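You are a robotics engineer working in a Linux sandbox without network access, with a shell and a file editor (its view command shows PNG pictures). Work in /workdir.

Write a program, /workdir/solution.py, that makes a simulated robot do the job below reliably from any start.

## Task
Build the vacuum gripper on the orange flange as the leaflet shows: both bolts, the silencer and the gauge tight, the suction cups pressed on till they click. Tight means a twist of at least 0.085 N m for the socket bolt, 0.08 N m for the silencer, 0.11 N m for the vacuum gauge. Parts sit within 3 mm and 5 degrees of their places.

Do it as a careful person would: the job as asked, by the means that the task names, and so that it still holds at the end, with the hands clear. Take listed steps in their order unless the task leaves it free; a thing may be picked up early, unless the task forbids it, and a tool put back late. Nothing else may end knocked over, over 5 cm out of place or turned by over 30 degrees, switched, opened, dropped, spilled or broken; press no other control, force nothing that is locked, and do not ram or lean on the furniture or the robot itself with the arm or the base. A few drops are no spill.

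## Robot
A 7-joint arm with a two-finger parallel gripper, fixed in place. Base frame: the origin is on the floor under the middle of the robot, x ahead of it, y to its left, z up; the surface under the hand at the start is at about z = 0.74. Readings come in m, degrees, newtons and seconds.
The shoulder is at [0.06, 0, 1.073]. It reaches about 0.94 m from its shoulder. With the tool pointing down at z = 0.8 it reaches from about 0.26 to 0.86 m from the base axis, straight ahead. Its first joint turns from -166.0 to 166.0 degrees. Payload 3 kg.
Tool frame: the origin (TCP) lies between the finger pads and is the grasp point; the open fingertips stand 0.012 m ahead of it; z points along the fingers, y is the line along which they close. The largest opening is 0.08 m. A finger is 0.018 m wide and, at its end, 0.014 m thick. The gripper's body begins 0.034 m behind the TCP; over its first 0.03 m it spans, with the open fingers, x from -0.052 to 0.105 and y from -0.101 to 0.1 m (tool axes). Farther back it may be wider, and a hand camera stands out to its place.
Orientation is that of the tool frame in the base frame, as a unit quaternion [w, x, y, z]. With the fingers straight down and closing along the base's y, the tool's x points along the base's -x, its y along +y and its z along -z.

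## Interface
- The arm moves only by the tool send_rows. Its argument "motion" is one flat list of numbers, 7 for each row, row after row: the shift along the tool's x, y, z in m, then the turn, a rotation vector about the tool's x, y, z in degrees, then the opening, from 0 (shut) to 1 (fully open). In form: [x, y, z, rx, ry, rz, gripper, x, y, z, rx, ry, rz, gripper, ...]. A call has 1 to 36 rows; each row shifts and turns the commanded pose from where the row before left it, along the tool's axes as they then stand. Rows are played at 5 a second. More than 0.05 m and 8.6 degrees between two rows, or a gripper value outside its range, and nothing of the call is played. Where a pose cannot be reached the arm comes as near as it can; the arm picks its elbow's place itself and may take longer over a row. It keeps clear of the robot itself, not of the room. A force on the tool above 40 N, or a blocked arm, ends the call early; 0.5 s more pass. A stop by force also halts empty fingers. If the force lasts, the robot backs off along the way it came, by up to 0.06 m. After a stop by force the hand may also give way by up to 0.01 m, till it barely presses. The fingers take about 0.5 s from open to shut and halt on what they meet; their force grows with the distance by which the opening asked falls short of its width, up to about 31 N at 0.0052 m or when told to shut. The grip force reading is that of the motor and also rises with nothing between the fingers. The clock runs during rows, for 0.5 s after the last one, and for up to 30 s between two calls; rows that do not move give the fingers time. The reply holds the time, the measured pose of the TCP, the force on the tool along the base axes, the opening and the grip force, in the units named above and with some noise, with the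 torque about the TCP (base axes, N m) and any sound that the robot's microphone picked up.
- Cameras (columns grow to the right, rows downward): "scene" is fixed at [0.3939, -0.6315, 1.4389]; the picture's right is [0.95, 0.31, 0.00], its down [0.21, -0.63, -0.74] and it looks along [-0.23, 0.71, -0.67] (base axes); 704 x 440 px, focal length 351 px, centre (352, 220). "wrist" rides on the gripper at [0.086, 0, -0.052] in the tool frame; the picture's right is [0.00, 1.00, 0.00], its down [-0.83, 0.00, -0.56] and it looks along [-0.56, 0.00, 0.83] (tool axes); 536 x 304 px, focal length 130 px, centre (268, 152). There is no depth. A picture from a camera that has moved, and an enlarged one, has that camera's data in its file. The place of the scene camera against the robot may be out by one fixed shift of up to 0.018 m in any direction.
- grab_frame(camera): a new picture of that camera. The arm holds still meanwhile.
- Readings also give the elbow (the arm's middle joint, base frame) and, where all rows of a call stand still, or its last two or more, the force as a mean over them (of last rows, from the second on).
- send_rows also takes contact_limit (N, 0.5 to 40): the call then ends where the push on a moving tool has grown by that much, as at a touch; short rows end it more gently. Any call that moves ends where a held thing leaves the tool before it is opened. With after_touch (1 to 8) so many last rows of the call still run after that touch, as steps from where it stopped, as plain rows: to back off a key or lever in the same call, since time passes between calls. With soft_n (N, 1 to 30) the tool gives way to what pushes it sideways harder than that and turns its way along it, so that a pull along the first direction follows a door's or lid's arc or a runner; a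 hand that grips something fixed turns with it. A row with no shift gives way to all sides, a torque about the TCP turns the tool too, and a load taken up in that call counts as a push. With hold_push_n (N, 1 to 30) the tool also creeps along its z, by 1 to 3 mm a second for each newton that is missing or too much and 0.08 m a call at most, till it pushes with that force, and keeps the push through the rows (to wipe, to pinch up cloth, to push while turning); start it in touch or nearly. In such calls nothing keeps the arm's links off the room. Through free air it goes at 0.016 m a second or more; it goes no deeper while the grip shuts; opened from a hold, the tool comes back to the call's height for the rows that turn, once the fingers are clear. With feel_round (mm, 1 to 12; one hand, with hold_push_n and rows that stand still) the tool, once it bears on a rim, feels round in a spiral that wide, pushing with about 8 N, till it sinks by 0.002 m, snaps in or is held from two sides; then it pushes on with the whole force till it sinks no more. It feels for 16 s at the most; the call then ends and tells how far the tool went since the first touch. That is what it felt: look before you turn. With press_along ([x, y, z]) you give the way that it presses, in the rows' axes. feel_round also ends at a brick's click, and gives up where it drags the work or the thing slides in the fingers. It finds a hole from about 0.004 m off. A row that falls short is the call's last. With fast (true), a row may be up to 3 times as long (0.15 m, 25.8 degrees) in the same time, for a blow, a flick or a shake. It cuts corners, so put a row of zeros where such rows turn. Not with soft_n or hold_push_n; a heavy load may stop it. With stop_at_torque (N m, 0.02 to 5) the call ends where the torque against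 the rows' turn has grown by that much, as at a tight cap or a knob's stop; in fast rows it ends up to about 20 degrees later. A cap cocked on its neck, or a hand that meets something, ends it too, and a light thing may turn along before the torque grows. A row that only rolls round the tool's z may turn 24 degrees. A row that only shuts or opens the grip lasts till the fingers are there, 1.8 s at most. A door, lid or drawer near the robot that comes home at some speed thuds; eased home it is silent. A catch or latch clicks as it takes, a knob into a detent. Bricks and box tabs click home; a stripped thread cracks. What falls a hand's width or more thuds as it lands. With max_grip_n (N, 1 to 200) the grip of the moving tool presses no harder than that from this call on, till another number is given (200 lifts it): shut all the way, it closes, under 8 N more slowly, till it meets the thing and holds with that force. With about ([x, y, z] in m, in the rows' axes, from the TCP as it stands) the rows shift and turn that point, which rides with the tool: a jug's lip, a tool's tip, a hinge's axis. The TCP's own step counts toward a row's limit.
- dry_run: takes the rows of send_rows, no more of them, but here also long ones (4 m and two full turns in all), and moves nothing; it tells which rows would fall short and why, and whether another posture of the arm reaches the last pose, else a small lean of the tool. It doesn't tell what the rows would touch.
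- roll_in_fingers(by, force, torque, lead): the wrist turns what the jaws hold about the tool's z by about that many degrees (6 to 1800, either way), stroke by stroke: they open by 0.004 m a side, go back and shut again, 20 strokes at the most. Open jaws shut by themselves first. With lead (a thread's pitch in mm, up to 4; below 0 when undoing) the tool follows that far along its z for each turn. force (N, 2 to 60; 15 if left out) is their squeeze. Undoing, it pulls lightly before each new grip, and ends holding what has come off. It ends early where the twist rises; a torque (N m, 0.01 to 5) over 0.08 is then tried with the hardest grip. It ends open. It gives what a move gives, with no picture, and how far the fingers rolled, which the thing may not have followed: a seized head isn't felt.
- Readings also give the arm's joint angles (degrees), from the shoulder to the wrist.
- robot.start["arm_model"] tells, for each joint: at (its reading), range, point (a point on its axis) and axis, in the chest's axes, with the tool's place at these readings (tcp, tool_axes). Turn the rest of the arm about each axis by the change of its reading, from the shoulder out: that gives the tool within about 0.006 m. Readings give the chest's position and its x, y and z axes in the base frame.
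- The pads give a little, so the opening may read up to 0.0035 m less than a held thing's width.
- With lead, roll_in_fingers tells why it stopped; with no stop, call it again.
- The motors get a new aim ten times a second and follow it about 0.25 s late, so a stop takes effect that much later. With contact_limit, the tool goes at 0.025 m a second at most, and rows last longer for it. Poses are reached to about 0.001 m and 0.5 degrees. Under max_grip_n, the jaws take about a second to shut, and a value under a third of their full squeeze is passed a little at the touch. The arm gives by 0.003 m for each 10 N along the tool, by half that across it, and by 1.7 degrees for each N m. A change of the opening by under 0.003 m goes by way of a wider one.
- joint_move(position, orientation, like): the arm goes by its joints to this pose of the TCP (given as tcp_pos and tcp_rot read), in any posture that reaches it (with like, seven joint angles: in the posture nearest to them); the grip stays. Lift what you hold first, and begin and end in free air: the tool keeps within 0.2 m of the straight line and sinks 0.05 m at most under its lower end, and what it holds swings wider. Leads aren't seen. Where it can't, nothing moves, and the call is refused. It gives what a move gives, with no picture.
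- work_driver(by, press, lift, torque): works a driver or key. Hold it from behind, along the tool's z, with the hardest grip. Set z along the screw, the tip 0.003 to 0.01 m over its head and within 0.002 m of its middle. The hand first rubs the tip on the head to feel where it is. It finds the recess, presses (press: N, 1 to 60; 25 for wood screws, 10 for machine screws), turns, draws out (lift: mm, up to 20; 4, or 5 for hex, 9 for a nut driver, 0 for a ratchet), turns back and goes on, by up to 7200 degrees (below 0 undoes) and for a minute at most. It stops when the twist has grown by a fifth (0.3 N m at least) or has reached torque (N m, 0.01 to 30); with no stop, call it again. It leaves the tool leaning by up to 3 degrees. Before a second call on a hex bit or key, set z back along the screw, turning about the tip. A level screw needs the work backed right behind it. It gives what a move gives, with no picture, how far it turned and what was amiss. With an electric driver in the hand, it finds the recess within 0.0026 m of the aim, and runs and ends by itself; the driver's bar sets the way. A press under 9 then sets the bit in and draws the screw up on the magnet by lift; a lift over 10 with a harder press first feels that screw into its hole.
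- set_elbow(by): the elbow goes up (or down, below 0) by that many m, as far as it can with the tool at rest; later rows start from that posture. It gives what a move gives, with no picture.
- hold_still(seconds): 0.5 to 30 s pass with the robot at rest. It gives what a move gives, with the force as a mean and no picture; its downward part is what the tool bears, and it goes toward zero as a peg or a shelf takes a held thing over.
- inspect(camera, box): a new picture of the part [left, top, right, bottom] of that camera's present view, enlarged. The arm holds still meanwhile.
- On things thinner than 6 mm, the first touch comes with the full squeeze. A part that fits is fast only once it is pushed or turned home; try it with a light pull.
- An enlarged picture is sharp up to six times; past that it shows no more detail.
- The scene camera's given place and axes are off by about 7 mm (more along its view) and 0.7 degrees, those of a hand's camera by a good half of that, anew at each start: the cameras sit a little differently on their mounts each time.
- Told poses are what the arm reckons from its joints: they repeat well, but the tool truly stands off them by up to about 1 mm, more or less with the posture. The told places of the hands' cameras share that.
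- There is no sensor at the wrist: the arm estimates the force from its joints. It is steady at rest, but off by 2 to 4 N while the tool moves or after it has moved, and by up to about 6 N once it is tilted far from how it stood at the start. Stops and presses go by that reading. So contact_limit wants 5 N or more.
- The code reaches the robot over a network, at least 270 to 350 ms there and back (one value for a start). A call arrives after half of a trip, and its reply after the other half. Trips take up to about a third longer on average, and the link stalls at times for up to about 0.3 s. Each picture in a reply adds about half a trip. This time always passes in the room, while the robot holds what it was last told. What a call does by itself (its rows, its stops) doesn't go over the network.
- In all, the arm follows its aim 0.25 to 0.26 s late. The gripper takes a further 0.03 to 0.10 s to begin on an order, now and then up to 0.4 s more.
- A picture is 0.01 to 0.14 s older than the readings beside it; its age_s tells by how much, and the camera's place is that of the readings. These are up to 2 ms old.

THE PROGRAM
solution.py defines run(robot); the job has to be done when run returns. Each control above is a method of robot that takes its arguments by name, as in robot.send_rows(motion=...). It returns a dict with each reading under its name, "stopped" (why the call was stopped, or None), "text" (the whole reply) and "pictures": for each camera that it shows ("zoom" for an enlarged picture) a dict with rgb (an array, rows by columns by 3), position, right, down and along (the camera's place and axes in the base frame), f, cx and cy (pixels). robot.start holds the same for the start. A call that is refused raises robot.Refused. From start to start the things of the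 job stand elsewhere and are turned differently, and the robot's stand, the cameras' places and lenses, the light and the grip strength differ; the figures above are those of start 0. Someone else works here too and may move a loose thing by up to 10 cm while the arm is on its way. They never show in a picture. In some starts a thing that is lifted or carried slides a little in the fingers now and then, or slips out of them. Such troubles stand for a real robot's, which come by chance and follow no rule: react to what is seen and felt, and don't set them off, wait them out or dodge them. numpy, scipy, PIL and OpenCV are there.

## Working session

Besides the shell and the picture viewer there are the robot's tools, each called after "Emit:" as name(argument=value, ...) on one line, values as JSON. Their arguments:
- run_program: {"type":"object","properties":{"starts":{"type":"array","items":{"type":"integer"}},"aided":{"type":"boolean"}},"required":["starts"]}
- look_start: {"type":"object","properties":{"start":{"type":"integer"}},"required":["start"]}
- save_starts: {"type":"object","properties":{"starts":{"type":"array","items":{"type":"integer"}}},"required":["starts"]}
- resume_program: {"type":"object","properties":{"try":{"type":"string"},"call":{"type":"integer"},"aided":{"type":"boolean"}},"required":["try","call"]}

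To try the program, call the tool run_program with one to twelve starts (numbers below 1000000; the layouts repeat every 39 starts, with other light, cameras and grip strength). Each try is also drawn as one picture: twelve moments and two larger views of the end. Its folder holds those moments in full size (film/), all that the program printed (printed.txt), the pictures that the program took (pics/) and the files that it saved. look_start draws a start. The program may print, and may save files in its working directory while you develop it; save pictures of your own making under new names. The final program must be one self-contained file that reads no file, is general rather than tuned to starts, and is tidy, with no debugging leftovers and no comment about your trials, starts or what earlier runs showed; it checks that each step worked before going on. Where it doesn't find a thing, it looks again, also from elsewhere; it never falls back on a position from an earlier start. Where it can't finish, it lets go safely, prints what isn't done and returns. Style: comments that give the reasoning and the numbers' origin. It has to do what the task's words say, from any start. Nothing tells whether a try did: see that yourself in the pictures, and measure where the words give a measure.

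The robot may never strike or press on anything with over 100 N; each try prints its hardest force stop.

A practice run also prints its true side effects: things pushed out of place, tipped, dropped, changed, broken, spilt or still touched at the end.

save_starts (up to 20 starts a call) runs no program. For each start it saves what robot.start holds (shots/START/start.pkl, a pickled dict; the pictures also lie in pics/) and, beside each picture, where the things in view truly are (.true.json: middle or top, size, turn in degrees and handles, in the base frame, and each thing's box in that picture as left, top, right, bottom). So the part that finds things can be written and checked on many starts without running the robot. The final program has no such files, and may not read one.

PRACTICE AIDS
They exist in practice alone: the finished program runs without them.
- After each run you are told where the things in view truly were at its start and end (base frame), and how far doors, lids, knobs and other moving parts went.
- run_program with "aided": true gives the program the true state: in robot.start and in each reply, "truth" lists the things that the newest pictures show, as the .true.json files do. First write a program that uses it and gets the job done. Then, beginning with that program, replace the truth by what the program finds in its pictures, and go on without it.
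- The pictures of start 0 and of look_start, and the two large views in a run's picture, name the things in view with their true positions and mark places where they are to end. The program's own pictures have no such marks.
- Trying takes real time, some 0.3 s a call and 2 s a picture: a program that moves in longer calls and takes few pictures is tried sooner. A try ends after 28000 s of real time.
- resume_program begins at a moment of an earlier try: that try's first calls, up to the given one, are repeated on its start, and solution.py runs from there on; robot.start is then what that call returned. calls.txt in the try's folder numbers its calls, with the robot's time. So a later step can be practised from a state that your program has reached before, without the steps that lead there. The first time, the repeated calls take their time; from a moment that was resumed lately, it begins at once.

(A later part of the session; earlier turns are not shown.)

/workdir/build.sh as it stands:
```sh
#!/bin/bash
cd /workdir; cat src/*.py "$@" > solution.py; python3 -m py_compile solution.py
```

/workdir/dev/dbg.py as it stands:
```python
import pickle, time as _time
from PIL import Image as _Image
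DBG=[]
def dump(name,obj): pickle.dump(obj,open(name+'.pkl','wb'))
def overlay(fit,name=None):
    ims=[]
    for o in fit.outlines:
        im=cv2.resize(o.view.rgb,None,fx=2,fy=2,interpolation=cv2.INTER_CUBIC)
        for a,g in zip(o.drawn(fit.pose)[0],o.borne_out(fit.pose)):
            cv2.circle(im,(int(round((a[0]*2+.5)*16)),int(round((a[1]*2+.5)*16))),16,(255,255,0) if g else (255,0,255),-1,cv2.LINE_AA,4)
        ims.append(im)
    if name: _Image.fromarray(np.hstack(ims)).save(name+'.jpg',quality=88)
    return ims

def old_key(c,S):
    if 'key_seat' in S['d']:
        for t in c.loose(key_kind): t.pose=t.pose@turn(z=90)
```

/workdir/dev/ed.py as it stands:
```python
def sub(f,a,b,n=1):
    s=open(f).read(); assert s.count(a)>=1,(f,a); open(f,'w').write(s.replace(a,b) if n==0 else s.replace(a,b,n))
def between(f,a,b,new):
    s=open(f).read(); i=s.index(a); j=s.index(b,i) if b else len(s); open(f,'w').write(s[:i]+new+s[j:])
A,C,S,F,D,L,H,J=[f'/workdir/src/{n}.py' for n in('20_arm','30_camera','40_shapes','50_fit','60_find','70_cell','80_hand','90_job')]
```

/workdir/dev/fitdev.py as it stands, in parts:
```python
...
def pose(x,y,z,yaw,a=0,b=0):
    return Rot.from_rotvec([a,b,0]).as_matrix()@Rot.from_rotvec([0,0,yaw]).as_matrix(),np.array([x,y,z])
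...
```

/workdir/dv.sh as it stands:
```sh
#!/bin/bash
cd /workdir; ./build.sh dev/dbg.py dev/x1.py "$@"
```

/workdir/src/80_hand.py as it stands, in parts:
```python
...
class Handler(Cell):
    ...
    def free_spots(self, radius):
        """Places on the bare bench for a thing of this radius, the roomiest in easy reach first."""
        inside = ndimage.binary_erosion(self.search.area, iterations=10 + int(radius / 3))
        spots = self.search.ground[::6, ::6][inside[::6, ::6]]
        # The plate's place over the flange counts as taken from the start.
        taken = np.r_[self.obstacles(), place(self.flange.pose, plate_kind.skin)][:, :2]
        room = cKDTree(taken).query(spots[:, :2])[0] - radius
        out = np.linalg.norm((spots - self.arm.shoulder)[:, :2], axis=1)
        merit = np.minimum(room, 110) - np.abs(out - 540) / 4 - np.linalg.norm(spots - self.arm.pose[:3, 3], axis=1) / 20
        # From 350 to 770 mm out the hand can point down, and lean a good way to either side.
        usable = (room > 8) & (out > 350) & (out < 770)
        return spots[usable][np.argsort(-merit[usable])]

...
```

```bash
cd /workdir && cat src/30_camera.py src/40_shapes.py
```

```text
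# ---------------------------------------------------------------- pictures

class View:
    """One picture with its camera. The camera's axes are right, down and along."""

    def __init__(self, picture, correction=np.eye(4)):
        self.rgb = picture["rgb"]
        self.focal = picture["f"]
        self.centre = np.array([picture["cx"], picture["cy"]]) - 0.5  # pixel 0 spans 0 to 1
        self.told = shift(*(1000 * picture["position"]))
        axes = np.stack([picture["right"], picture["down"], picture["along"]], 1)
        self.told[:3, :3] = Rotation.from_matrix(axes).as_matrix()
        self.pose = self.told @ correction
        self.smooth = cv2.GaussianBlur(self.rgb.astype(np.float32), (0, 0), 0.7)
        self.last_gradient = None, None

    def gradient(self, blur):
        """The gradient after so many pixels of blur, with its angle doubled so that its sign does not matter."""
        if self.last_gradient[0] != blur:
            image = cv2.GaussianBlur(self.smooth, (0, 0), max(0.3, blur))
            dx, dy = (cv2.Sobel(image, cv2.CV_32F, *order) * (1 + blur) / 8 for order in ((1, 0), (0, 1)))
            self.last_gradient = blur, np.dstack([(dx * dx - dy * dy).sum(2), 2 * (dx * dy).sum(2)])
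        return self.last_gradient[1]

    def project(self, points, camera=None):
        camera = self.pose if camera is None else camera
        local = (points - camera[:3, 3]) @ camera[:3, :3]
        return self.centre + self.focal * local[..., :2] / np.maximum(local[..., 2:], 1e-3)

    def shows(self, pixels, border=2):
        height, width = self.rgb.shape[:2]
        return ((pixels >= border) & (pixels <= [width - 1 - border, height - 1 - border])).all(-1)

    def sample(self, image, pixels):
        """Values of an image of this view's size at a two-dimensional array of pixels."""
        return cv2.remap(image, pixels.astype(np.float32), None, cv2.INTER_LINEAR, borderMode=cv2.BORDER_REPLICATE)


class HandCamera:
    """The wrist camera. `mount` is its told place on the hand; `correction` takes that to the true one."""

    def __init__(self, arm):
        self.arm, self.correction = arm, np.eye(4)
        picture = arm.robot.start["pictures"]["wrist"]
        self.focal, self.centre = picture["f"], np.array([picture["cx"], picture["cy"]])
        self.size = np.array(picture["rgb"].shape[1::-1], float)
        self.mount = self.first_mount = invert(arm.pose) @ View(picture).told
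        self.misses = {}

    def note(self, picture):
        """The hand's pose reads some 0.2 mm out, anew in each posture, so the mount is a median over all pictures."""
        view = View(picture, self.correction)
        miss = invert(self.arm.pose @ self.first_mount) @ view.told
        self.misses[self.arm.reply["t"]] = [*miss[:3, 3], *rotation_of(miss)]
        self.mount = self.first_mount @ nudge(np.median(list(self.misses.values()), 0))
        return view

    def pixels(self, points, tool):
        """Where points would show in the whole picture with the hand at `tool`."""
        local = place(invert(tool @ self.mount @ self.correction), points)
        return self.centre + self.focal * local[..., :2] / np.maximum(local[..., 2:], 1e-3)

    def whole(self):
        return self.note(self.arm.robot.grab_frame(camera="wrist")["pictures"]["wrist"])

    def part(self, low, high):
        """An enlarged part of the picture; past six times there is no more detail."""
        size = self.size * np.clip(((high - low) / self.size).max(), 1 / 6, 1)
        low = np.clip((low + high - size) / 2, 0, self.size - size)
        box = [int(round(value)) for value in (*low, *(low + size))]
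        return self.note(self.arm.robot.inspect(camera="wrist", box=box)["pictures"]["zoom"])

    def mosaic(self):
        """The picture down to the fingers, put together from four parts enlarged 8/3 times."""
        tiles = [[self.arm.robot.inspect(camera="wrist", box=[left, top, left + 201, top + 114])["pictures"]["zoom"]
                  for left in (67, 268)] for top in (0, 114)]
        rgb = np.vstack([np.hstack([tile["rgb"] for tile in row]) for row in tiles])
        return self.note({**tiles[0][0], "rgb": rgb})

    def close_up(self, points):
        pixels = np.clip(self.pixels(points, self.arm.pose), 0, self.size)
        return self.part(pixels.min(0), pixels.max(0))

    def tool_at(self, view):
        """Where the hand stood for a picture."""
        return view.told @ invert(self.mount)


# ---------------------------------------------------------------- shapes of the things

class Shape:
    """A thing as turned bodies and slabs, with the edges that show in pictures.

    turned: (x, y, [(radius, z), ...]) with z rising; their outlines are edges too.
    slabs:  (low corner, high corner); with a `rounding`, their outlines are edges too.
    rings:  (x, y, z, radius) circles, and lines: (from, to), that show as edges.
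    """

    def __init__(self, turned=(), slabs=(), rings=(), lines=(), outlined=True, rounding=0.0):
        self.cones = [(x, y, *a, *b) for x, y, profile in turned for a, b in zip(profile, profile[1:]) if b[1] > a[1]]
        self.slabs = [np.array(slab, float) for slab in slabs]
        self.rings, self.lines, self.outlined, self.rounding = list(rings), list(lines), outlined, rounding
        self.length = max([cone[5] for cone in self.cones] + [high[2] for _, high in self.slabs])

    def edges(self, eye):
        """Points on the edges, and the edges' directions there, as seen from `eye`."""
        points, along = [], []
        for x, y, z, radius in self.rings:
            angle = np.linspace(0, 2 * np.pi, int(np.clip(5 * radius, 20, 72)), endpoint=False)
            cos, sin = np.cos(angle), np.sin(angle)
            points.append(np.c_[x + radius * cos, y + radius * sin, z + 0 * cos])
            along.append(np.c_[-sin, cos, 0 * cos])
        lines = list(self.lines)
        for x, y, r0, z0, r1, z1 in self.cones if self.outlined else ():
            # A line of sight grazes a cone where the cone's radius at eye level is its tangent's foot.
            grazing = (r0 + (r1 - r0) * (eye[2] - z0) / (z1 - z0)) / max(np.hypot(eye[0] - x, eye[1] - y), 1e-6)
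            if z1 - z0 > 2.5 and abs(grazing) < 1:
                for angle in np.arctan2(eye[1] - y, eye[0] - x) + np.arccos(grazing) * np.array([1, -1]):
                    cos, sin = np.cos(angle), np.sin(angle)
                    lines.append(((x + r0 * cos, y + r0 * sin, z0), (x + r1 * cos, y + r1 * sin, z1)))
        for slab in self.slabs if self.rounding else ():
            # Each rounded edge is a rod along an edge of the slab's core.
            corners = dots(*(slab + [[self.rounding], [-self.rounding]]).T)
            for start, end in itertools.combinations(corners, 2):
                if (start != end).sum() == 1:
                    out = np.cross(end - start, eye - start)
                    out *= self.rounding / np.linalg.norm(out)
                    lines += [(start + out, end + out), (start - out, end - out)]
        for start, end in np.array(lines, float):
            length = np.linalg.norm(end - start)
            count = int(np.clip(length / 1.5, 2, 30))
            points.append(start + np.outer((np.arange(count) + 0.5) / count, end - start))
            along.append(np.tile((end - start) / length, (count, 1)))
        return np.concatenate(points), np.concatenate(along)

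    def contains(self, points, grown=-0.15):
        """Which points lie inside; it is taken a little smaller, so that it does not hide its own edges."""
        inside = np.zeros(points.shape[:-1], bool)
        height = points[..., 2]
        for x, y, r0, z0, r1, z1 in self.cones:
            level = (height > z0 - grown) & (height < z1 + grown)
            near = points[level]
            radius = np.interp(near[:, 2], (z0, z1), (r0, r1)) + grown
            inside[level] |= (near[:, 0] - x) ** 2 + (near[:, 1] - y) ** 2 < radius ** 2
        for low, high in self.slabs:
            beyond = np.maximum(low - points, points - high) + self.rounding
            if self.rounding:
                inside |= np.linalg.norm(np.maximum(beyond, 0), axis=-1) < self.rounding + grown
            else:
                inside |= (beyond < grown).all(-1)
        return inside

    def pieces(self, step):
        """For each of its convex pieces, points all over the surface."""
        for x, y, r0, z0, r1, z1 in self.cones:
            levels = [(np.interp(z, (z0, z1), (r0, r1)), z) for z in span(z0, z1, step)]
            levels += [(r, z) for edge, z in ((r0, z0), (r1, z1)) for r in span(0, edge, step)[:-1]]
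            yield np.concatenate([hoop(radius, z, x, y, step) for radius, z in levels])
        for low, high in self.slabs:
            block = grid(*(span(a, b, step) for a, b in zip(low, high))).reshape(-1, 3)
            yield block[((block == low) | (block == high)).any(1)]

    def skin(self, step=4.0):
        """Points all over the surface, for reckoning clearances."""
        return np.concatenate(list(self.pieces(step)))


def hoop(radius, z, x=0.0, y=0.0, step=6.0):
    """Points round a level circle."""
    angle = np.linspace(0, 2 * np.pi, max(int(2 * np.pi * radius / step), 6 if radius else 1), endpoint=False)
    return np.c_[x + radius * np.cos(angle), y + radius * np.sin(angle), z + 0 * angle]


def dots(xs, ys, zs):
    """The points of a lattice."""
    return grid(xs, ys, zs).reshape(-1, 3).astype(float)


def rod(radius, low, high, x=0.0, y=0.0):
    return x, y, [(radius, low), (radius, high)]


def border(half_x, half_y, z, corner):
    """The four straight edges of a rectangle with rounded corners."""
    return [edge for side in (1, -1) for edge in (
        ((corner - half_x, side * half_y, z), (half_x - corner, side * half_y, z)),
        ((side * half_x, corner - half_y, z), (side * half_x, half_y - corner, z)))]


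# All sizes were measured in close-up pictures. Bolts and dowels lie on a circle of 19 mm;
# the thick dowel is on the +y side, and so disc and plate go on in one way only.
BOLT_PLACES = ((19.0, 0.0), (-19.0, 0.0))
STEM_PLACES = tuple(itertools.product((70.0, -70.0), (28.0, -28.0)))
PORT_PLACE = (45.0, 0.0)
FLANGE_TOP = BENCH + 50.0

# The flange's frame lies in its top face.
FLANGE = Shape(
    turned=[rod(32, -42, -19), rod(29, -19, 0), rod(8, 0, 4), rod(4, 0, 24, y=19), rod(2.5, 0, 24, y=-19)],
    slabs=[((-55, -45, -50), (55, 45, -42))],
    rings=[(0, 0, 0, 28.9)] + [(x, y, 0, 3.1) for x, y in BOLT_PLACES]
    + [(x, y, -40.7, 4.9) for x in (45, -45) for y in (35, -35)],
    outlined=False)
FLANGE_FACE = Shape(turned=[rod(32, -42, -19), rod(29, -19, 0)],
                    rings=[(0, 0, 0, 29), (0, 0, -19, 32), (0, 0, -42, 32)])
DOWELS = Shape(turned=[rod(4, 0, 23, y=19), rod(2.5, 0, 23, y=-19)], rings=[(0, 19, 23, 4), (0, -19, 23, 2.5)])

DISC = Shape(
    turned=[rod(28.4, 0, 14)],
    rings=[(0, 0, 14, 28.4), (0, 0, 0, 28.4), (0, 0, 14, 8.5), (0, 19, 14, 4.4), (0, -19, 14, 2.9)]
    + [(x, y, 14, 3.45) for x, y in BOLT_PLACES])
PLATE = Shape(
    turned=[rod(10, 7, 26.5), rod(7.45, 7, 37.6, *PORT_PLACE), rod(6, 7, 22, x=-45)]
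    + [(x, y, [(5, 7), (5, 39.6), (3.3, 39.6), (3.3, 46.5)]) for x, y in STEM_PLACES],
    slabs=[((-84, -41, 0), (84, 41, 7))],
    rings=[(0, 19, 7, 4.3), (0, -19, 7, 2.75), (0, 0, 26.1, 6.2), (*PORT_PLACE, 37.1, 4.6), (*PORT_PLACE, 37.6, 7.45)]
    + [(x, y, 7, 3.35) for x, y in BOLT_PLACES] + [(x, y, 46.2, 3.3) for x, y in STEM_PLACES],
    lines=border(84, 41, 7, 12))
BOLT = Shape(turned=[(0, 0, [(1.8, 0), (3, 1.8), (3, 26.2), (4.85, 26.2), (4.85, 31.9)])],
             rings=[(0, 0, 31.9, 4.85), (0, 0, 26.2, 4.85), (0, 0, 1.8, 3)])
CARTRIDGE = Shape(turned=[(0, 0, [(5, 0), (5.9, 1), (6, 34.7), (4.5, 36.2)])],
                  rings=[(0, 0, 36.2, 2.2), (0, 0, 34.7, 6), (0, 0, 1, 5.9)])
SILENCER = Shape(turned=[(0, 0, [(13.3, 0), (13, 25.6), (11.8, 27)])],
                 rings=[(0, 0, 27, 11.8), (0, 0, 25.6, 13), (0, 0, 0.5, 13.3)])
GAUGE = Shape(turned=[(0, 0, [(4.4, 0), (4.4, 6), (5.8, 6), (5.8, 14.4),
                              (13.8, 14.4), (14.8, 16.4), (14.8, 25.2), (13.8, 27.3)])],
              rings=[(0, 0, 27.3, 12.5), (0, 0, 24.9, 14.8), (0, 0, 14.4, 13.8), (0, 0, 6, 5.8), (0, 0, 0.4, 4.4)])
CUP = Shape(turned=[(0, 0, [(7.2, 0), (7.5, 1.2), (7.5, 10.8), (13, 14), (13, 15.5), (8.5, 19.8), (15, 25), (15, 26)])],
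            rings=[(0, 0, 26, 15), (0, 0, 25, 15), (0, 0, 14, 13), (0, 0, 0.3, 7.2)])

KEY = Shape(turned=[rod(2.8, 0, 78)], slabs=[((-28, -9, 78), (28, 9, 96))], rings=[(0, 0, 0.3, 2.7)], rounding=4.5)
SHAFT = Shape(turned=[rod(2.8, 0, 78)], rings=KEY.rings)
HANDLE, HANDLE_LEVEL = Shape(slabs=[((-28, -9, -9), (28, 9, 9))], rounding=4.5), 87
KEY_SEAT = shift(50, 0, 5) @ turn(z=90)  # the key stands in the drilled block with its handle across it
BLOCK = Shape(slabs=[((-68, -24, 0), (68, 24, 22))], lines=border(68, 24, 22, 3),
              rings=[(x, 0, 22, radius) for x, radius in ((50, 3.3), (12, 6.3), (-20, 3.2), (-50, 3.2))])
BOARD = Shape(turned=[rod(3, 8, 15, x) for x in (-69, -23, 23, 69)], slabs=[((-95, -22, 0), (95, 22, 8))],
              lines=border(95, 22, 8, 3), outlined=False)
STAND = Shape(turned=[rod(19, 0, 10)], rings=[(0, 0, 10, 19), (0, 0, 10, 4.4)])
LEAFLET = Shape(slabs=[((-215, 0, 0), (215, 3, 318))])  # its frame leans back with it


def finger_slabs(opening):
    """The fingers in the tool's frame: a 14 mm tip, and a shank that bends outward by 12 mm."""
    slabs = []
    for side in (1, -1):
        for half_x, inner, outer, z0, z1 in ((9, 0, 14, -7, 12), (10, 3, 20, -15, -7), (10.5, 8, 26, -34, -15)):
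            y0, y1 = sorted((side * (opening / 2 + inner), side * (opening / 2 + outer)))
            slabs.append(((-half_x, y0, z0), (half_x, y1, z1)))
    return slabs


# The rest of the hand, from side views: body, the box on its back, camera, the camera's stalk, wrist.
HAND_SLABS = [((-21, -101, -60), (21, 101, -34)), ((-28, -103, -135), (28, 103, -60)),
              ((-54, -19, -85), (-28, 19, -47)), ((74, -19, -88), (102, 19, -51)), ((74, -19, -90), (112, 19, -62)),
              ((28, -8, -104), (74, 8, -68)), ((-45, -45, -200), (45, 45, -112))]


def hand_shape(opening):
    return Shape(slabs=finger_slabs(opening) + HAND_SLABS[:1])
```

```bash
cd /workdir && cat > /tmp/e.py <<'EOF'
exec(open('/workdir/dev/ed.py').read())
sub(H,'''        merit = np.minimum(room, 110) - np.abs(out - 540) / 4 - np.linalg.norm(spots - self.arm.pose[:3, 3], axis=1) / 20
''','''        away = np.linalg.norm(spots - self.arm.pose[:3, 3], axis=1)
        merit = np.minimum(room, 110) - np.abs(out - 540) / 4 - away / 20
''')
EOF
python3 /tmp/e.py; awk 'length>120 {print FILENAME": "FNR": "length}' src/*.py; ./dv.sh; cat dev/x1.py | head -120; (time python3 dev/sim.py 040_start113) 2>&1 | tail -20
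```

```text
import inspect as _inspect, os as _os
np.set_printoptions(suppress=True,precision=2,linewidth=200)
N=[0]; QUIET=[False]; _LOG=open('log.txt','w',buffering=1)
def log(*a): print(*a,file=_LOG)
_fit0=Fit.__init__
def _fit(self,shape,*a,**k):
    _fit0(self,shape,*a,**k)
    fr=_inspect.currentframe().f_back
    names=[]
    while fr and len(names)<3: names.append(fr.f_code.co_name); fr=fr.f_back
    if any(n in('settle','calibrate','find_flange') for n in names): return
    tag=[n for n in names if not n.startswith('<')][0]
    nm=[k for k,v in globals().items() if v is shape]
    N[0]+=1; overlay(self,f'o{N[0]:03d}_{tag}'); log(f' o{N[0]}',tag,*nm[:1],f'{self.support:.2f}',np.r_[(self.pose-a[0])[:3,3],rotation_of(self.pose@invert(a[0]))].round(1))
Fit.__init__=_fit
CALLS=[0]
def txt(r):
    L=[l for l in r['text'].split('\n') if not l.startswith(('joint angles','elbow','chest','t:','tcp_rot','truth','joints allow','stopped in row'))]
    log('    ','; '.join(L)[:600])
_call0=Arm.call
def _call(self,name,**k):
    r=_call0(self,name,**k)
    extra={a:b for a,b in k.items() if a!='motion'}
    keys=set(r)-{'t','tcp_pos','tcp_rot','wrist_force','moment','width','grasp_force','joint angles','elbow','chest position','chest axes','stopped','text','pictures','mean force','truth',"joints allow a turn about the tool's z of"}; keys={k for k in keys if not k.startswith('stopped in')}
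    if name not in('send_rows','hold_still') or (extra and 'max_grip_n' not in extra and 'seconds' not in extra) or r['stopped'] or keys:
        log(f"  t={r['t']}",name,extra,'STOP:'+r['stopped'][:60] if r['stopped'] else ''); txt(r)
    return r
Arm.call=_call
_h0=Arm.home_in
def _h(self,goal,back,point=(0,0,0),within=.35):
    t=self.reply['t']; _h0(self,goal,back,point,within); log('  home_in',(place(self.pose,point)-place(goal,point)).round(2),f"{self.reply['t']-t:.1f}s")
Arm.home_in=_h
def snap(c,t,spread=(.5,.5,3,1,1,0)):
    v=c.look_at(t.body)
    f=Fit(t.kind.shape,t.pose,[v],spread,c.near(t,t.middle)); return f
def shot(c,name,*bodies):
    _Image.fromarray(c.look_at(*bodies).rgb).save(name+'.jpg')

import traceback as _tb
class _Proxy:
    def __init__(s,r): s.r=r; s.start=r.start; s.Refused=r.Refused
    def __getattr__(s,n):
        f=getattr(s.r,n)
        def g(**k):
            CALLS[0]+=1
            return f(**k)
        return g
def _nm(x): return x.kind.name if isinstance(x,Thing) else x.name if isinstance(x,Kind) else ''
def _trace(cls,name,show=None):
    f=getattr(cls,name)
    def g(self,*a,**k):
        log(f"> {name.replace('close_on','pick')} {' '.join(filter(None,map(_nm,a)))} t={self.arm.reply['t']:.0f} call={CALLS[0]}",*(show(self,*a) if show else ()))
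        return f(self,*a,**k)
    setattr(cls,name,g)
_trace(Handler,'close_on',lambda s,t,p:(t.middle.round(0),f'tilt {tilt_of(t.pose):.0f} yaw {p[1]:.0f} lean {p[2]} depth {p[0].depth}'+' ROUGH'*p[0].rough))
for _n in ('put_down','bring','let_go'): _trace(Handler,_n)
_trace(Handler,'slide',lambda s,t,p,st:(st.round(),))
for _n in ('recover','make_room','draw_nearer'): _trace(Job,_n)
_s0=Cell.survey
def _s(self,*a,**k):
    log(f"> survey t={self.arm.reply['t']:.0f}"); _s0(self,*a,**k); N[0]+=1
    if self.search:
        ims=[]
        for v in self.search.views:
            im=v.rgb.copy()
            for t in self.things:
                if t is self.held: continue
                p=v.project(t.middle); cv2.circle(im,(int(p[0]),int(p[1])),10,(255,255,0),1); cv2.putText(im,t.kind.name.split()[-1][:4],(int(p[0])+10,int(p[1])),0,.45,(255,255,0),1)
            ims.append(im)
        ims+=[ims[0]*0]*(len(ims)%2)
        _Image.fromarray(np.vstack([np.hstack(ims[i:i+2]) for i in range(0,len(ims),2)])).save(f'o{N[0]:03d}_survey.jpg',quality=85)
    for t in self.things:
        if not t.mounted: log('    ',t.kind.name,t.middle.round(0),f'tilt {tilt_of(t.pose):.0f}',f"{getattr(t,'merit',0):.2f}")
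Cell.survey=_s
_ho=Job.height_over
def _hov(self,b,t,h):
    r=_ho(self,b,t,h); log('  height',t.kind.name,r and round(r,2),'want',(invert(b.pose)@t.pose)[2,3].round(1)); return r
Job.height_over=_hov
_tw=Job.twist_home
def _twh(self,o):
    t=self.arm.reply['t']; r=_tw(self,o); log('  twist borne',round(r,2),f"{self.arm.reply['t']-t:.0f}s"); return r
Job.twist_home=_twh
_T0=Trouble.__init__
def _T(self,*a):
    _T0(self,*a); log('!! TROUBLE',*a,[f.name for f in _tb.extract_stack()[:-1] if not f.name.startswith(('_','g','<'))][-4:])
Trouble.__init__=_T
def store(c,name):
    st=c.arm.robot.start
    K=lambda t:None if t is None else c.things.index(t)
    d={k:v for k,v in c.__dict__.items() if k not in('arm','camera','things','search','flange','held','plate','grasp')}
    dump(name,dict(corr=c.camera.correction,mount=c.camera.mount,things=[(t.kind.name,t.pose,t.mounted,{k:v for k,v in t.__dict__.items() if k not in('kind','pose','mounted')}) for t in c.things],d=d,
        model={k:st[k] for k in ('arm_model','chest position')},aim=c.arm.aim,opening=c.arm.opening,held=K(c.held),plate=K(c.plate),grasp=c.grasp and c.grasp.__dict__,calls=CALLS[0],step=STEP[0],
        area=c.search and np.packbits(c.search.area)))
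STEP=[0]; STOP=[99]
_a0=Job.attempt
def _a(self,name,step,given):
    STEP[0]=[n for n,_,_ in self.steps()].index(name)
    if STEP[0]<FIRST[0]: return True
    if STEP[0]>=STOP[0]: return False
    log(f"==== {STEP[0]} {name} t={self.arm.reply['t']:.0f} call={CALLS[0]}",np.round(self.arm.reply['joint angles'])); store(self,f'state{STEP[0]:02d}')
    return _a0(self,name,step,given)
Job.attempt=_a
FIRST=[0]
def restore(robot,blob):
    import base64,zlib
    S=pickle.loads(zlib.decompress(base64.b64decode(blob)))
    CALLS[0]=S['calls']; r=robot.hold_still(seconds=.5)
    robot.start={**r,**S['model'],'pictures':robot.grab_frame(camera='wrist')['pictures']}
    c=Job(robot); c.camera.misses={-i:[0]*6 for i in range(1,50)}; c.camera.mount=c.camera.first_mount=S.get('mount',shift(86.4,0,-52)@turn(y=-34.17)@turn(z=90)); c.camera.correction=S['corr']; c.arm.aim=S['aim']; c.arm.opening=S['opening']; c.__dict__.update(S['d'])
    K={k.name:k for k in list(globals().values()) if isinstance(k,Kind)}
    for n,p,m,e in S['things']:
        t=Thing(K[n],p,m); t.__dict__.update(e); c.things.append(t)
    c.flange=c.things[0]
    old_key(c,S)
    for k in('held','plate'): setattr(c,k,None if S[k] is None else c.things[S[k]])
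    if S['grasp']: c.grasp=Grasp(0,0,0); c.grasp.__dict__.update(S['grasp'])
    if S['area'] is not None:
        c.search=Search.__new__(Search); c.search.ground=place(c.flange.pose if c.bench is None else c.bench, grid(span(-600, 700, 3.), span(-400, 450, 3.), [-50])[:, :, 0])
        sh=c.search.ground.shape[:2]; c.search.area=np.unpackbits(S['area'])[:sh[0]*sh[1]].reshape(sh)>0
    FIRST[0]=S['step']
Traceback (most recent call last):
  File "/workdir/dev/sim.py", line 39, in <module>
    for run in sys.argv[1:]: print(run,whole(load(run,2)),flush=True)
                                       ~~~~~^^^^^^^^^^^^^
  File "/workdir/dev/sim.py", line 35, in whole
    try: step(*given)
         ~~~~^^^^^^^^
  File "<string>", line 2111, in fit_silencer
TypeError: fake.<locals>.screw() got an unexpected keyword argument 'lead'

real	0m48.643s
user	0m43.926s
sys	0m4.859s
```

```bash
cd /workdir && grep -n "def screw" dev/sim.py && sed -i 's/def screw(\(.*\),\*a):/def screw(\1,*a,**k):/' dev/sim.py && grep -n "def screw" dev/sim.py; tail -25 dev/x1.py; ./dv.sh; cp -r src /tmp/src_041
```

```text
28:    def screw(kind,x,y,entry,resting,*a): c.mount(kind,c.plate,shift(x,y,resting),entry)
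28:    def screw(kind,x,y,entry,resting,*a,**k): c.mount(kind,c.plate,shift(x,y,resting),entry)
    S=pickle.loads(zlib.decompress(base64.b64decode(blob)))
    CALLS[0]=S['calls']; r=robot.hold_still(seconds=.5)
    robot.start={**r,**S['model'],'pictures':robot.grab_frame(camera='wrist')['pictures']}
    c=Job(robot); c.camera.misses={-i:[0]*6 for i in range(1,50)}; c.camera.mount=c.camera.first_mount=S.get('mount',shift(86.4,0,-52)@turn(y=-34.17)@turn(z=90)); c.camera.correction=S['corr']; c.arm.aim=S['aim']; c.arm.opening=S['opening']; c.__dict__.update(S['d'])
    K={k.name:k for k in list(globals().values()) if isinstance(k,Kind)}
    for n,p,m,e in S['things']:
        t=Thing(K[n],p,m); t.__dict__.update(e); c.things.append(t)
    c.flange=c.things[0]
    old_key(c,S)
    for k in('held','plate'): setattr(c,k,None if S[k] is None else c.things[S[k]])
    if S['grasp']: c.grasp=Grasp(0,0,0); c.grasp.__dict__.update(S['grasp'])
    if S['area'] is not None:
        c.search=Search.__new__(Search); c.search.ground=place(c.flange.pose if c.bench is None else c.bench, grid(span(-600, 700, 3.), span(-400, 450, 3.), [-50])[:, :, 0])
        sh=c.search.ground.shape[:2]; c.search.area=np.unpackbits(S['area'])[:sh[0]*sh[1]].reshape(sh)>0
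    FIRST[0]=S['step']
    if c.bench is None: c.bench=c.flange.pose
    return c
def run(robot):
    robot=_Proxy(robot)
    try:
        c=restore(robot,BLOB) if 'BLOB' in globals() else Job(robot)
        globals().get('experiment',Job.work)(c)
        log('END t=',c.arm.reply['t'])
    except Exception:
        log(_tb.format_exc()); print(_tb.format_exc()[-600:])
```

Emit:
run_program(starts=[122,123,124,125,126,127,128,129,130,131,132,133])

```text
start 122: the program ran to its end; ended at 28 s after 23 calls; force stops 0; side effects: none; picture: runs/041_start122/film.png
truly, at the start (base frame, m): adapter disc middle [0.001, 0.597, 0.747], turned 80.0 degrees; gripper plate middle [-0.115, 0.601, 0.764], turned 86.0 degrees; ejector cartridge middle [0.223, 0.662, 0.758], turned -48.0 degrees; silencer middle [0.174, 0.566, 0.753], turned -3.0 degrees; vacuum gauge middle [0.032, 0.765, 0.753], turned 114.0 degrees; suction cup middle [0.182, 0.667, 0.761], turned 176.0 degrees; suction cup middle [0.027, 0.654, 0.753], turned -77.0 degrees; suction cup middle [0.088, 0.722, 0.753], turned -155.0 degrees; suction cup middle [0.144, 0.5, 0.753], turned -46.0 degrees
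truly, at the end (base frame, m): adapter disc middle [0.001, 0.597, 0.747], turned 80.0 degrees; gripper plate middle [-0.115, 0.601, 0.764], turned 86.0 degrees; ejector cartridge middle [0.223, 0.662, 0.758], turned -48.0 degrees; silencer middle [0.174, 0.566, 0.753], turned -3.0 degrees; vacuum gauge middle [0.032, 0.765, 0.753], turned 114.0 degrees; suction cup middle [0.182, 0.667, 0.761], turned 176.0 degrees; suction cup middle [0.027, 0.654, 0.753], turned -77.0 degrees; suction cup middle [0.088, 0.722, 0.753], turned -155.0 degrees; suction cup middle [0.144, 0.5, 0.753], turned -46.0 degrees; gauge stand middle [0.01, 0.71, 0.745], turned 0.0 degrees; peg board middle [0.335, 0.58, 0.747], turned 0.0 degrees
finding the flange: the arm did not get where it was sent (it is out of reach)
finding the flange: it found no way there; nothing moved
finding the flange: it found no way there; nothing moved
finding the flange: it found no way there; nothing moved
finding the flange: it found no way there; nothing moved
finding the flange: it found no way there; nothing moved
Not done: finding the flange, looking over the bench, the adapter disc, the gripper plate, putting in bolt 1, putting in bolt 2, tightening bolt 1, tightening bolt 2, putting the key back, the ejector cartridge, the silencer, the vacuum gauge, suction cup 1, suction cup 2, suction cup 3, suction cup 4, putting the block back, putting the peg board back

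start 123: the program ran to its end; ended at 1193 s after 548 calls; force stops 0; side effects: none; picture: runs/041_start123/film.png
truly, at the start (base frame, m): adapter disc middle [0.568, 0.145, 0.747], turned 28.0 degrees; gripper plate middle [0.689, 0.176, 0.764], turned -76.0 degrees; ejector cartridge middle [0.668, -0.108, 0.758], turned 64.0 degrees; silencer middle [0.571, -0.192, 0.753], turned -150.0 degrees; vacuum gauge middle [0.583, 0.019, 0.753], turned -7.0 degrees; suction cup middle [0.649, -0.023, 0.753], turned 9.0 degrees; suction cup middle [0.851, -0.122, 0.753], turned 0.0 degrees; suction cup middle [0.663, -0.392, 0.753], turned -84.0 degrees; suction cup middle [0.711, -0.417, 0.753], turned -84.0 degrees
truly, at the end (base frame, m): gripper plate middle [0.735, -0.035, 0.827], turned -90.0 degrees; socket bolt middle [0.735, -0.016, 0.801], turned 56.0 degrees; silencer middle [0.735, -0.035, 0.837], turned -129.0 degrees; vacuum gauge middle [0.735, -0.08, 0.85], turned 26.0 degrees; suction cup middle [0.707, -0.105, 0.857], turned 26.0 degrees; suction cup middle [0.763, -0.105, 0.857], turned -136.0 degrees; suction cup middle [0.707, 0.035, 0.857], turned 123.0 degrees; suction cup middle [0.763, 0.035, 0.857], turned -42.0 degrees; gauge stand middle [0.81, 0.09, 0.745], turned -90.0 degrees; peg board middle [0.655, -0.242, 0.747], turned -94.0 degrees; leaflet middle [1.019, -0.088, 0.873], turned -100.0 degrees; hex key middle [0.779, -0.305, 0.793], turned -87.0 degrees; drilled block middle [0.775, -0.259, 0.751], turned -85.0 degrees
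The gripper is built.

start 124: the program ran to its end; ended at 1215 s after 544 calls; force stops 0; side effects: none; picture: runs/041_start124/film.png
truly, at the start (base frame, m): adapter disc middle [0.288, 0.575, 0.747], turned 92.0 degrees; gripper plate middle [0.248, 0.813, 0.764], turned -145.0 degrees; ejector cartridge middle [0.33, 0.493, 0.758], turned -18.0 degrees; silencer middle [0.71, 0.474, 0.753], turned 74.0 degrees; vacuum gauge middle [0.488, 0.625, 0.753], turned -177.0 degrees; suction cup middle [0.411, 0.501, 0.761], turned 66.0 degrees; suction cup middle [0.611, 0.493, 0.753], turned -147.0 degrees; suction cup middle [0.393, 0.409, 0.753], turned 131.0 degrees; suction cup middle [0.447, 0.327, 0.753], turned 27.0 degrees; hex key middle [0.574, 0.418, 0.793], turned -51.0 degrees; peg board middle [0.506, 0.385, 0.747], turned -45.0 degrees; drilled block middle [0.542, 0.457, 0.751], turned -51.0 degrees; gauge stand middle [0.368, 0.707, 0.745], turned -45.0 degrees
truly, at the end (base frame, m): gripper plate middle [0.403, 0.566, 0.827], turned -45.0 degrees; socket bolt middle [0.39, 0.579, 0.801], turned -172.0 degrees; socket bolt middle [0.416, 0.552, 0.801], turned 48.0 degrees; silencer middle [0.403, 0.566, 0.837], turned -2.0 degrees; vacuum gauge middle [0.434, 0.534, 0.85], turned 97.0 degrees; suction cup middle [0.373, 0.635, 0.857], turned 52.0 degrees; suction cup middle [0.472, 0.536, 0.857], turned -89.0 degrees; suction cup middle [0.432, 0.496, 0.857], turned 140.0 degrees; suction cup middle [0.334, 0.596, 0.857], turned 51.0 degrees; gauge stand middle [0.368, 0.707, 0.745], turned -45.0 degrees; hex key middle [0.572, 0.418, 0.793], turned -51.0 degrees; drilled block middle [0.541, 0.457, 0.751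], turned -51.0 degrees; leaflet middle [0.583, 0.815, 0.873], turned -39.0 degrees; peg board middle [0.506, 0.385, 0.747], turned -45.0 degrees
The gripper is built.

start 125: the program ran to its end; ended at 1118 s after 514 calls; force stops 0; side effects: none; picture: runs/041_start125/film.png
truly, at the start (base frame, m): adapter disc middle [0.156, 0.511, 0.747], turned 53.0 degrees; gripper plate middle [0.084, 0.641, 0.764], turned -101.0 degrees; ejector cartridge middle [0.483, 0.368, 0.758], turned 130.0 degrees; socket bolt middle [0.203, 0.363, 0.756], turned 150.0 degrees; silencer middle [0.244, 0.46, 0.753], turned -73.0 degrees; vacuum gauge middle [0.255, 0.586, 0.753], turned -87.0 degrees; suction cup middle [0.375, 0.237, 0.753], turned -117.0 degrees; suction cup middle [0.421, 0.174, 0.753], turned 116.0 degrees; suction cup middle [0.266, 0.332, 0.753], turned -104.0 degrees; suction cup middle [0.631, 0.316, 0.753], turned 93.0 degrees; hex key middle [0.528, 0.469, 0.793], turned -44.0 degrees; peg board middle [0.435, 0.315, 0.747], turned -45.0 degrees; drilled block middle [0.493, 0.504, 0.751], turned -44.0 degrees; gauge stand middle [0.297, 0.636, 0.745], turned -45.0 degrees
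truly, at the end (base frame, m): gripper plate middle [0.332, 0.495, 0.827], turned -45.0 degrees; socket bolt middle [0.346, 0.482, 0.801], turned 111.0 degrees; socket bolt middle [0.319, 0.508, 0.801], turned -68.0 degrees; silencer middle [0.332, 0.495, 0.837], turned -16.0 degrees; vacuum gauge middle [0.364, 0.463, 0.85], turned -118.0 degrees; suction cup middle [0.362, 0.426, 0.857], turned -93.0 degrees; suction cup middle [0.303, 0.565, 0.857], turned 149.0 degrees; suction cup middle [0.401, 0.465, 0.857], turned -162.0 degrees; suction cup middle [0.263, 0.525, 0.857], turned 118.0 degrees; gauge stand middle [0.297, 0.636, 0.745], turned -45.0 degrees; hex key middle [0.527, 0.468, 0.793], turned -44.0 degrees; drilled block middle [0.492, 0.503, 0.751], turned -45.0 degrees; peg board middle [0.435, 0.315, 0.747], turned -45.0 degrees; leaflet middle [0.598, 0.634, 0.873], turned -47.0 degrees
The gripper is built.

start 126: the program ran to its end; ended at 1280 s after 533 calls; force stops 0; side effects: none; picture: runs/041_start126/film.png
truly, at the start (base frame, m): adapter disc middle [0.495, 0.552, 0.747], turned 103.0 degrees; gripper plate middle [0.573, 0.72, 0.764], turned -95.0 degrees; ejector cartridge middle [0.656, 0.472, 0.758], turned -104.0 degrees; socket bolt middle [0.668, 0.527, 0.756], turned 179.0 degrees; silencer middle [0.466, 0.255, 0.753], turned -164.0 degrees; vacuum gauge middle [0.422, 0.528, 0.753], turned 141.0 degrees; suction cup middle [0.472, 0.404, 0.753], turned -88.0 degrees; suction cup middle [0.712, 0.389, 0.753], turned 83.0 degrees; suction cup middle [0.695, 0.465, 0.753], turned -178.0 degrees; suction cup middle [0.757, 0.327, 0.753], turned 132.0 degrees; hex key middle [0.624, 0.291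, 0.793], turned -107.0 degrees; peg board middle [0.53, 0.315, 0.747], turned -90.0 degrees; drilled block middle [0.638, 0.339, 0.751], turned -107.0 degrees
truly, at the end (base frame, m): gripper plate middle [0.586, 0.515, 0.827], turned -90.0 degrees; socket bolt middle [0.585, 0.496, 0.801], turned 37.0 degrees; socket bolt middle [0.585, 0.534, 0.801], turned -131.0 degrees; silencer middle [0.586, 0.515, 0.837], turned -143.0 degrees; vacuum gauge middle [0.585, 0.47, 0.85], turned 131.0 degrees; suction cup middle [0.557, 0.445, 0.857], turned -49.0 degrees; suction cup middle [0.614, 0.585, 0.857], turned -133.0 degrees; suction cup middle [0.613, 0.445, 0.857], turned 145.0 degrees; suction cup middle [0.558, 0.585, 0.857], turned -173.0 degrees; gauge stand middle [0.66, 0.64, 0.745], turned -90.0 degrees; hex key middle [0.621, 0.29, 0.793], turned -107.0 degrees; drilled block middle [0.637, 0.339, 0.751], turned -107.0 degrees; peg board middle [0.53, 0.315, 0.747], turned -90.0 degrees; leaflet middle [0.9, 0.614, 0.873], turned -107.0 degrees
The gripper is built.

start 127: the program ran to its end; ended at 1224 s after 554 calls; force stops 0; side effects: none; picture: runs/041_start127/film.png
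truly, at the start (base frame, m): adapter disc middle [0.379, 0.305, 0.747], turned -81.0 degrees; gripper plate middle [0.259, 0.584, 0.764], turned -59.0 degrees; ejector cartridge middle [0.34, 0.448, 0.758], turned -10.0 degrees; socket bolt middle [0.487, 0.58, 0.756], turned -150.0 degrees; socket bolt middle [0.549, 0.555, 0.756], turned -168.0 degrees; silencer middle [0.629, 0.179, 0.753], turned 38.0 degrees; vacuum gauge middle [0.587, 0.491, 0.753], turned 40.0 degrees; suction cup middle [0.695, 0.343, 0.753], turned -177.0 degrees; suction cup middle [0.396, 0.407, 0.753], turned -35.0 degrees; suction cup middle [0.632, 0.437, 0.753], turned -74.0 degrees; suction cup middle [0.503, 0.195, 0.753], turned -164.0 degrees; hex key middle [0.62, 0.355, 0.793], turned -45.0 degrees; gauge stand middle [0.403, 0.601, 0.745], turned -45.0 degrees
truly, at the end (base frame, m): gripper plate middle [0.438, 0.46, 0.827], turned -46.0 degrees; socket bolt middle [0.452, 0.446, 0.801], turned -135.0 degrees; socket bolt middle [0.425, 0.473, 0.801], turned 31.0 degrees; silencer middle [0.438, 0.46, 0.837], turned 62.0 degrees; vacuum gauge middle [0.47, 0.427, 0.85], turned 77.0 degrees; suction cup middle [0.41, 0.529, 0.857], turned 95.0 degrees; suction cup middle [0.507, 0.429, 0.857], turned -35.0 degrees; suction cup middle [0.467, 0.39, 0.857], turned -32.0 degrees; suction cup middle [0.37, 0.49, 0.857], turned -128.0 degrees; gauge stand middle [0.403, 0.601, 0.745], turned -45.0 degrees; drilled block middle [0.584, 0.389, 0.751], turned -46.0 degrees; peg board middle [0.541, 0.279, 0.747], turned -45.0 degrees; leaflet middle [0.674, 0.674, 0.873], turned -58.0 degrees
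The gripper is built.

start 128: the program ran to its end; ended at 1228 s after 545 calls; force stops 0; side effects: none; picture: runs/041_start128/film.png
truly, at the start (base frame, m): adapter disc middle [0.504, 0.359, 0.747], turned -52.0 degrees; gripper plate middle [0.354, 0.525, 0.764], turned -41.0 degrees; ejector cartridge middle [0.605, 0.364, 0.758], turned 53.0 degrees; socket bolt middle [0.604, 0.163, 0.756], turned 26.0 degrees; silencer middle [0.566, 0.488, 0.753], turned -16.0 degrees; vacuum gauge middle [0.415, 0.407, 0.753], turned -51.0 degrees; suction cup middle [0.479, 0.28, 0.753], turned -22.0 degrees; suction cup middle [0.515, 0.242, 0.753], turned -145.0 degrees; suction cup middle [0.83, 0.178, 0.753], turned -79.0 degrees; suction cup middle [0.724, 0.446, 0.753], turned 38.0 degrees; peg board middle [0.647, 0.244, 0.747], turned -45.0 degrees; hex key middle [0.765, 0.269, 0.793], turned -47.0 degrees; drilled block middle [0.731, 0.306, 0.751], turned -47.0 degrees
truly, at the end (base frame, m): gripper plate middle [0.544, 0.424, 0.827], turned -45.0 degrees; socket bolt middle [0.531, 0.438, 0.801], turned -23.0 degrees; socket bolt middle [0.558, 0.411, 0.801], turned 52.0 degrees; silencer middle [0.544, 0.424, 0.837], turned 164.0 degrees; vacuum gauge middle [0.576, 0.392, 0.85], turned -30.0 degrees; suction cup middle [0.574, 0.355, 0.857], turned -16.0 degrees; suction cup middle [0.515, 0.494, 0.857], turned -133.0 degrees; suction cup middle [0.475, 0.454, 0.857], turned -57.0 degrees; suction cup middle [0.613, 0.394, 0.857], turned -72.0 degrees; gauge stand middle [0.509, 0.566, 0.745], turned -45.0 degrees; peg board middle [0.647, 0.244, 0.747], turned -45.0 degrees; drilled block middle [0.731, 0.306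, 0.751], turned -47.0 degrees; hex key middle [0.765, 0.269, 0.793], turned -46.0 degrees; leaflet middle [0.805, 0.626, 0.873], turned -47.0 degrees
The gripper is built.

start 129: the program ran to its end; ended at 1335 s after 507 calls; force stops 1, the hardest at 40 N; side effects: none; picture: runs/041_start129/film.png
truly, at the start (base frame, m): adapter disc middle [0.243, 0.427, 0.747], turned -65.0 degrees; gripper plate middle [0.213, 0.58, 0.764], turned 43.0 degrees; ejector cartridge middle [0.476, 0.208, 0.758], turned 119.0 degrees; silencer middle [0.414, 0.385, 0.753], turned -121.0 degrees; vacuum gauge middle [0.345, 0.559, 0.753], turned -127.0 degrees; suction cup middle [0.583, 0.519, 0.753], turned 109.0 degrees; suction cup middle [0.487, 0.603, 0.753], turned -80.0 degrees; suction cup middle [0.432, 0.291, 0.753], turned 57.0 degrees; suction cup middle [0.666, 0.194, 0.753], turned -147.0 degrees
truly, at the end (base frame, m): gripper plate middle [0.439, 0.46, 0.827], turned -46.0 degrees; socket bolt middle [0.425, 0.473, 0.801], turned -83.0 degrees; socket bolt middle [0.452, 0.446, 0.801], turned 22.0 degrees; silencer middle [0.439, 0.46, 0.837], turned -74.0 degrees; vacuum gauge middle [0.47, 0.428, 0.85], turned -11.0 degrees; suction cup middle [0.508, 0.429, 0.857], turned 60.0 degrees; suction cup middle [0.41, 0.529, 0.857], turned -74.0 degrees; suction cup middle [0.467, 0.39, 0.857], turned 69.0 degrees; suction cup middle [0.37, 0.49, 0.857], turned -100.0 degrees; gauge stand middle [0.403, 0.601, 0.745], turned -45.0 degrees; drilled block middle [0.627, 0.4, 0.751], turned -25.0 degrees; peg board middle [0.541, 0.279, 0.747], turned -45.0 degrees; leaflet middle [0.606, 0.731, 0.873], turned -38.0 degrees
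The gripper is built.

start 130: the program ran to its end; ended at 1245 s after 584 calls; force stops 0; side effects: none; picture: runs/041_start130/film.png
truly, at the start (base frame, m): adapter disc middle [0.274, 0.527, 0.747], turned 150.0 degrees; gripper plate middle [0.291, 0.705, 0.764], turned 36.0 degrees; ejector cartridge middle [0.479, 0.314, 0.758], turned -55.0 degrees; silencer middle [0.632, 0.511, 0.753], turned 37.0 degrees; vacuum gauge middle [0.561, 0.621, 0.753], turned 134.0 degrees; suction cup middle [0.49, 0.612, 0.753], turned 154.0 degrees; suction cup middle [0.388, 0.558, 0.753], turned 79.0 degrees; suction cup middle [0.569, 0.52, 0.753], turned -6.0 degrees; suction cup middle [0.782, 0.367, 0.753], turned 161.0 degrees; gauge stand middle [0.438, 0.636, 0.745], turned -45.0 degrees
truly, at the end (base frame, m): gripper plate middle [0.473, 0.495, 0.827], turned -45.0 degrees; socket bolt middle [0.46, 0.509, 0.801], turned 180.0 degrees; silencer middle [0.473, 0.495, 0.837], turned 60.0 degrees; vacuum gauge middle [0.505, 0.463, 0.85], turned 163.0 degrees; suction cup middle [0.503, 0.426, 0.857], turned 109.0 degrees; suction cup middle [0.444, 0.564, 0.857], turned 40.0 degrees; suction cup middle [0.543, 0.465, 0.857], turned 171.0 degrees; suction cup middle [0.404, 0.525, 0.857], turned -1.0 degrees; gauge stand middle [0.438, 0.636, 0.745], turned -45.0 degrees; hex key middle [0.664, 0.377, 0.793], turned -38.0 degrees; drilled block middle [0.624, 0.408, 0.751], turned -38.0 degrees; peg board middle [0.576, 0.315, 0.747], turned -45.0 degrees; leaflet middle [0.76, 0.655, 0.873], turned -52.0 degrees
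the gripper plate: the gripper plate is not in the fingers as it should be
The gripper is built.

start 131: the program ran to its end; ended at 1252 s after 590 calls; force stops 0; side effects: none; picture: runs/041_start131/film.png
truly, at the start (base frame, m): adapter disc middle [0.446, 0.421, 0.747], turned -98.0 degrees; gripper plate middle [0.302, 0.574, 0.764], turned -10.0 degrees; ejector cartridge middle [0.665, 0.162, 0.758], turned 46.0 degrees; silencer middle [0.52, 0.346, 0.753], turned -76.0 degrees; vacuum gauge middle [0.721, 0.429, 0.753], turned -82.0 degrees; suction cup middle [0.5, 0.477, 0.753], turned 116.0 degrees; suction cup middle [0.661, 0.469, 0.753], turned -135.0 degrees; suction cup middle [0.821, 0.342, 0.753], turned -87.0 degrees; suction cup middle [0.682, 0.423, 0.753], turned -33.0 degrees
truly, at the end (base frame, m): gripper plate middle [0.58, 0.389, 0.827], turned -45.0 degrees; socket bolt middle [0.566, 0.402, 0.801], turned 146.0 degrees; silencer middle [0.58, 0.389, 0.837], turned -73.0 degrees; vacuum gauge middle [0.612, 0.357, 0.85], turned 15.0 degrees; suction cup middle [0.61, 0.32, 0.857], turned 34.0 degrees; suction cup middle [0.649, 0.36, 0.857], turned 28.0 degrees; suction cup middle [0.55, 0.459, 0.857], turned -86.0 degrees; suction cup middle [0.511, 0.419, 0.857], turned 127.0 degrees; gauge stand middle [0.544, 0.53, 0.745], turned -45.0 degrees; peg board middle [0.682, 0.209, 0.747], turned -45.0 degrees; hex key middle [0.792, 0.238, 0.793], turned -32.0 degrees; drilled block middle [0.752, 0.263, 0.751], turned -33.0 degrees; leaflet middle [0.784, 0.624, 0.873], turned -53.0 degrees
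The gripper is built.

start 132: the program ran to its end; ended at 1169 s after 492 calls; force stops 0; side effects: none; picture: runs/041_start132/film.png
truly, at the start (base frame, m): adapter disc middle [0.118, 0.689, 0.747], turned -69.0 degrees; gripper plate middle [0.207, 0.847, 0.764], turned -139.0 degrees; ejector cartridge middle [0.447, 0.499, 0.758], turned -1.0 degrees; socket bolt middle [0.248, 0.647, 0.756], turned 114.0 degrees; socket bolt middle [0.373, 0.374, 0.756], turned 136.0 degrees; silencer middle [0.439, 0.246, 0.753], turned 70.0 degrees; vacuum gauge middle [0.533, 0.555, 0.753], turned -32.0 degrees; suction cup middle [0.285, 0.483, 0.753], turned 163.0 degrees; suction cup middle [0.577, 0.507, 0.753], turned -46.0 degrees; suction cup middle [0.523, 0.211, 0.753], turned 68.0 degrees; suction cup middle [0.37, 0.44, 0.761], turned 123.0 degrees; hex key middle [0.544, 0.392, 0.793], turned -64.0 degrees; peg board middle [0.439, 0.395, 0.747], turned -46.0 degrees; drilled block middle [0.523, 0.437, 0.751], turned -64.0 degrees; gauge stand middle [0.297, 0.707, 0.745], turned -45.0 degrees; leaflet middle [0.606, 0.755, 0.873], turned -49.0 degrees
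truly, at the end (base frame, m): gripper plate middle [0.332, 0.566, 0.827], turned -45.0 degrees; socket bolt middle [0.319, 0.579, 0.801], turned -117.0 degrees; socket bolt middle [0.346, 0.552, 0.801], turned 118.0 degrees; silencer middle [0.332, 0.566, 0.837], turned 106.0 degrees; vacuum gauge middle [0.364, 0.534, 0.85], turned -11.0 degrees; suction cup middle [0.362, 0.497, 0.857], turned 159.0 degrees; suction cup middle [0.303, 0.635, 0.857], turned -36.0 degrees; suction cup middle [0.263, 0.595, 0.857], turned 116.0 degrees; suction cup middle [0.402, 0.536, 0.857], turned -157.0 degrees; gauge stand middle [0.297, 0.707, 0.745], turned -45.0 degrees; peg board middle [0.44, 0.394, 0.747], turned -46.0 degrees; hex key middle [0.544, 0.392, 0.793], turned -64.0 degrees; drilled block middle [0.522, 0.437, 0.751], turned -64.0 degrees; leaflet middle [0.606, 0.755, 0.873], turned -49.0 degrees
The gripper is built.

start 133: the program ran to its end; ended at 1318 s after 599 calls; force stops 0; side effects: none; picture: runs/041_start133/film.png
truly, at the start (base frame, m): adapter disc middle [0.384, 0.406, 0.747], turned 174.0 degrees; gripper plate middle [0.226, 0.697, 0.764], turned 130.0 degrees; ejector cartridge middle [0.46, 0.257, 0.758], turned -36.0 degrees; socket bolt middle [0.53, 0.573, 0.756], turned 37.0 degrees; silencer middle [0.666, 0.39, 0.753], turned 6.0 degrees; vacuum gauge middle [0.47, 0.561, 0.753], turned -116.0 degrees; suction cup middle [0.541, 0.525, 0.753], turned 149.0 degrees; suction cup middle [0.723, 0.341, 0.753], turned -87.0 degrees; suction cup middle [0.443, 0.611, 0.753], turned 41.0 degrees; suction cup middle [0.297, 0.45, 0.753], turned 84.0 degrees; hex key middle [0.575, 0.349, 0.793],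 turned -49.0 degrees; peg board middle [0.506, 0.315, 0.747], turned -45.0 degrees; drilled block middle [0.542, 0.387, 0.751], turned -49.0 degrees
truly, at the end (base frame, m): gripper plate middle [0.403, 0.495, 0.827], turned -45.0 degrees; socket bolt middle [0.416, 0.482, 0.801], turned 32.0 degrees; socket bolt middle [0.39, 0.508, 0.801], turned 160.0 degrees; silencer middle [0.403, 0.495, 0.837], turned 32.0 degrees; vacuum gauge middle [0.435, 0.463, 0.85], turned 156.0 degrees; suction cup middle [0.472, 0.465, 0.857], turned -143.0 degrees; suction cup middle [0.334, 0.525, 0.857], turned -48.0 degrees; suction cup middle [0.373, 0.565, 0.857], turned -52.0 degrees; suction cup middle [0.433, 0.426, 0.857], turned 99.0 degrees; gauge stand middle [0.368, 0.636, 0.745], turned -45.0 degrees; drilled block middle [0.542, 0.387, 0.751], turned -50.0 degrees; peg board middle [0.506, 0.315, 0.747], turned -45.0 degrees; leaflet middle [0.632, 0.691, 0.873], turned -50.0 degrees
the gripper plate: the gripper plate is not in the fingers as it should be
The gripper is built.
```

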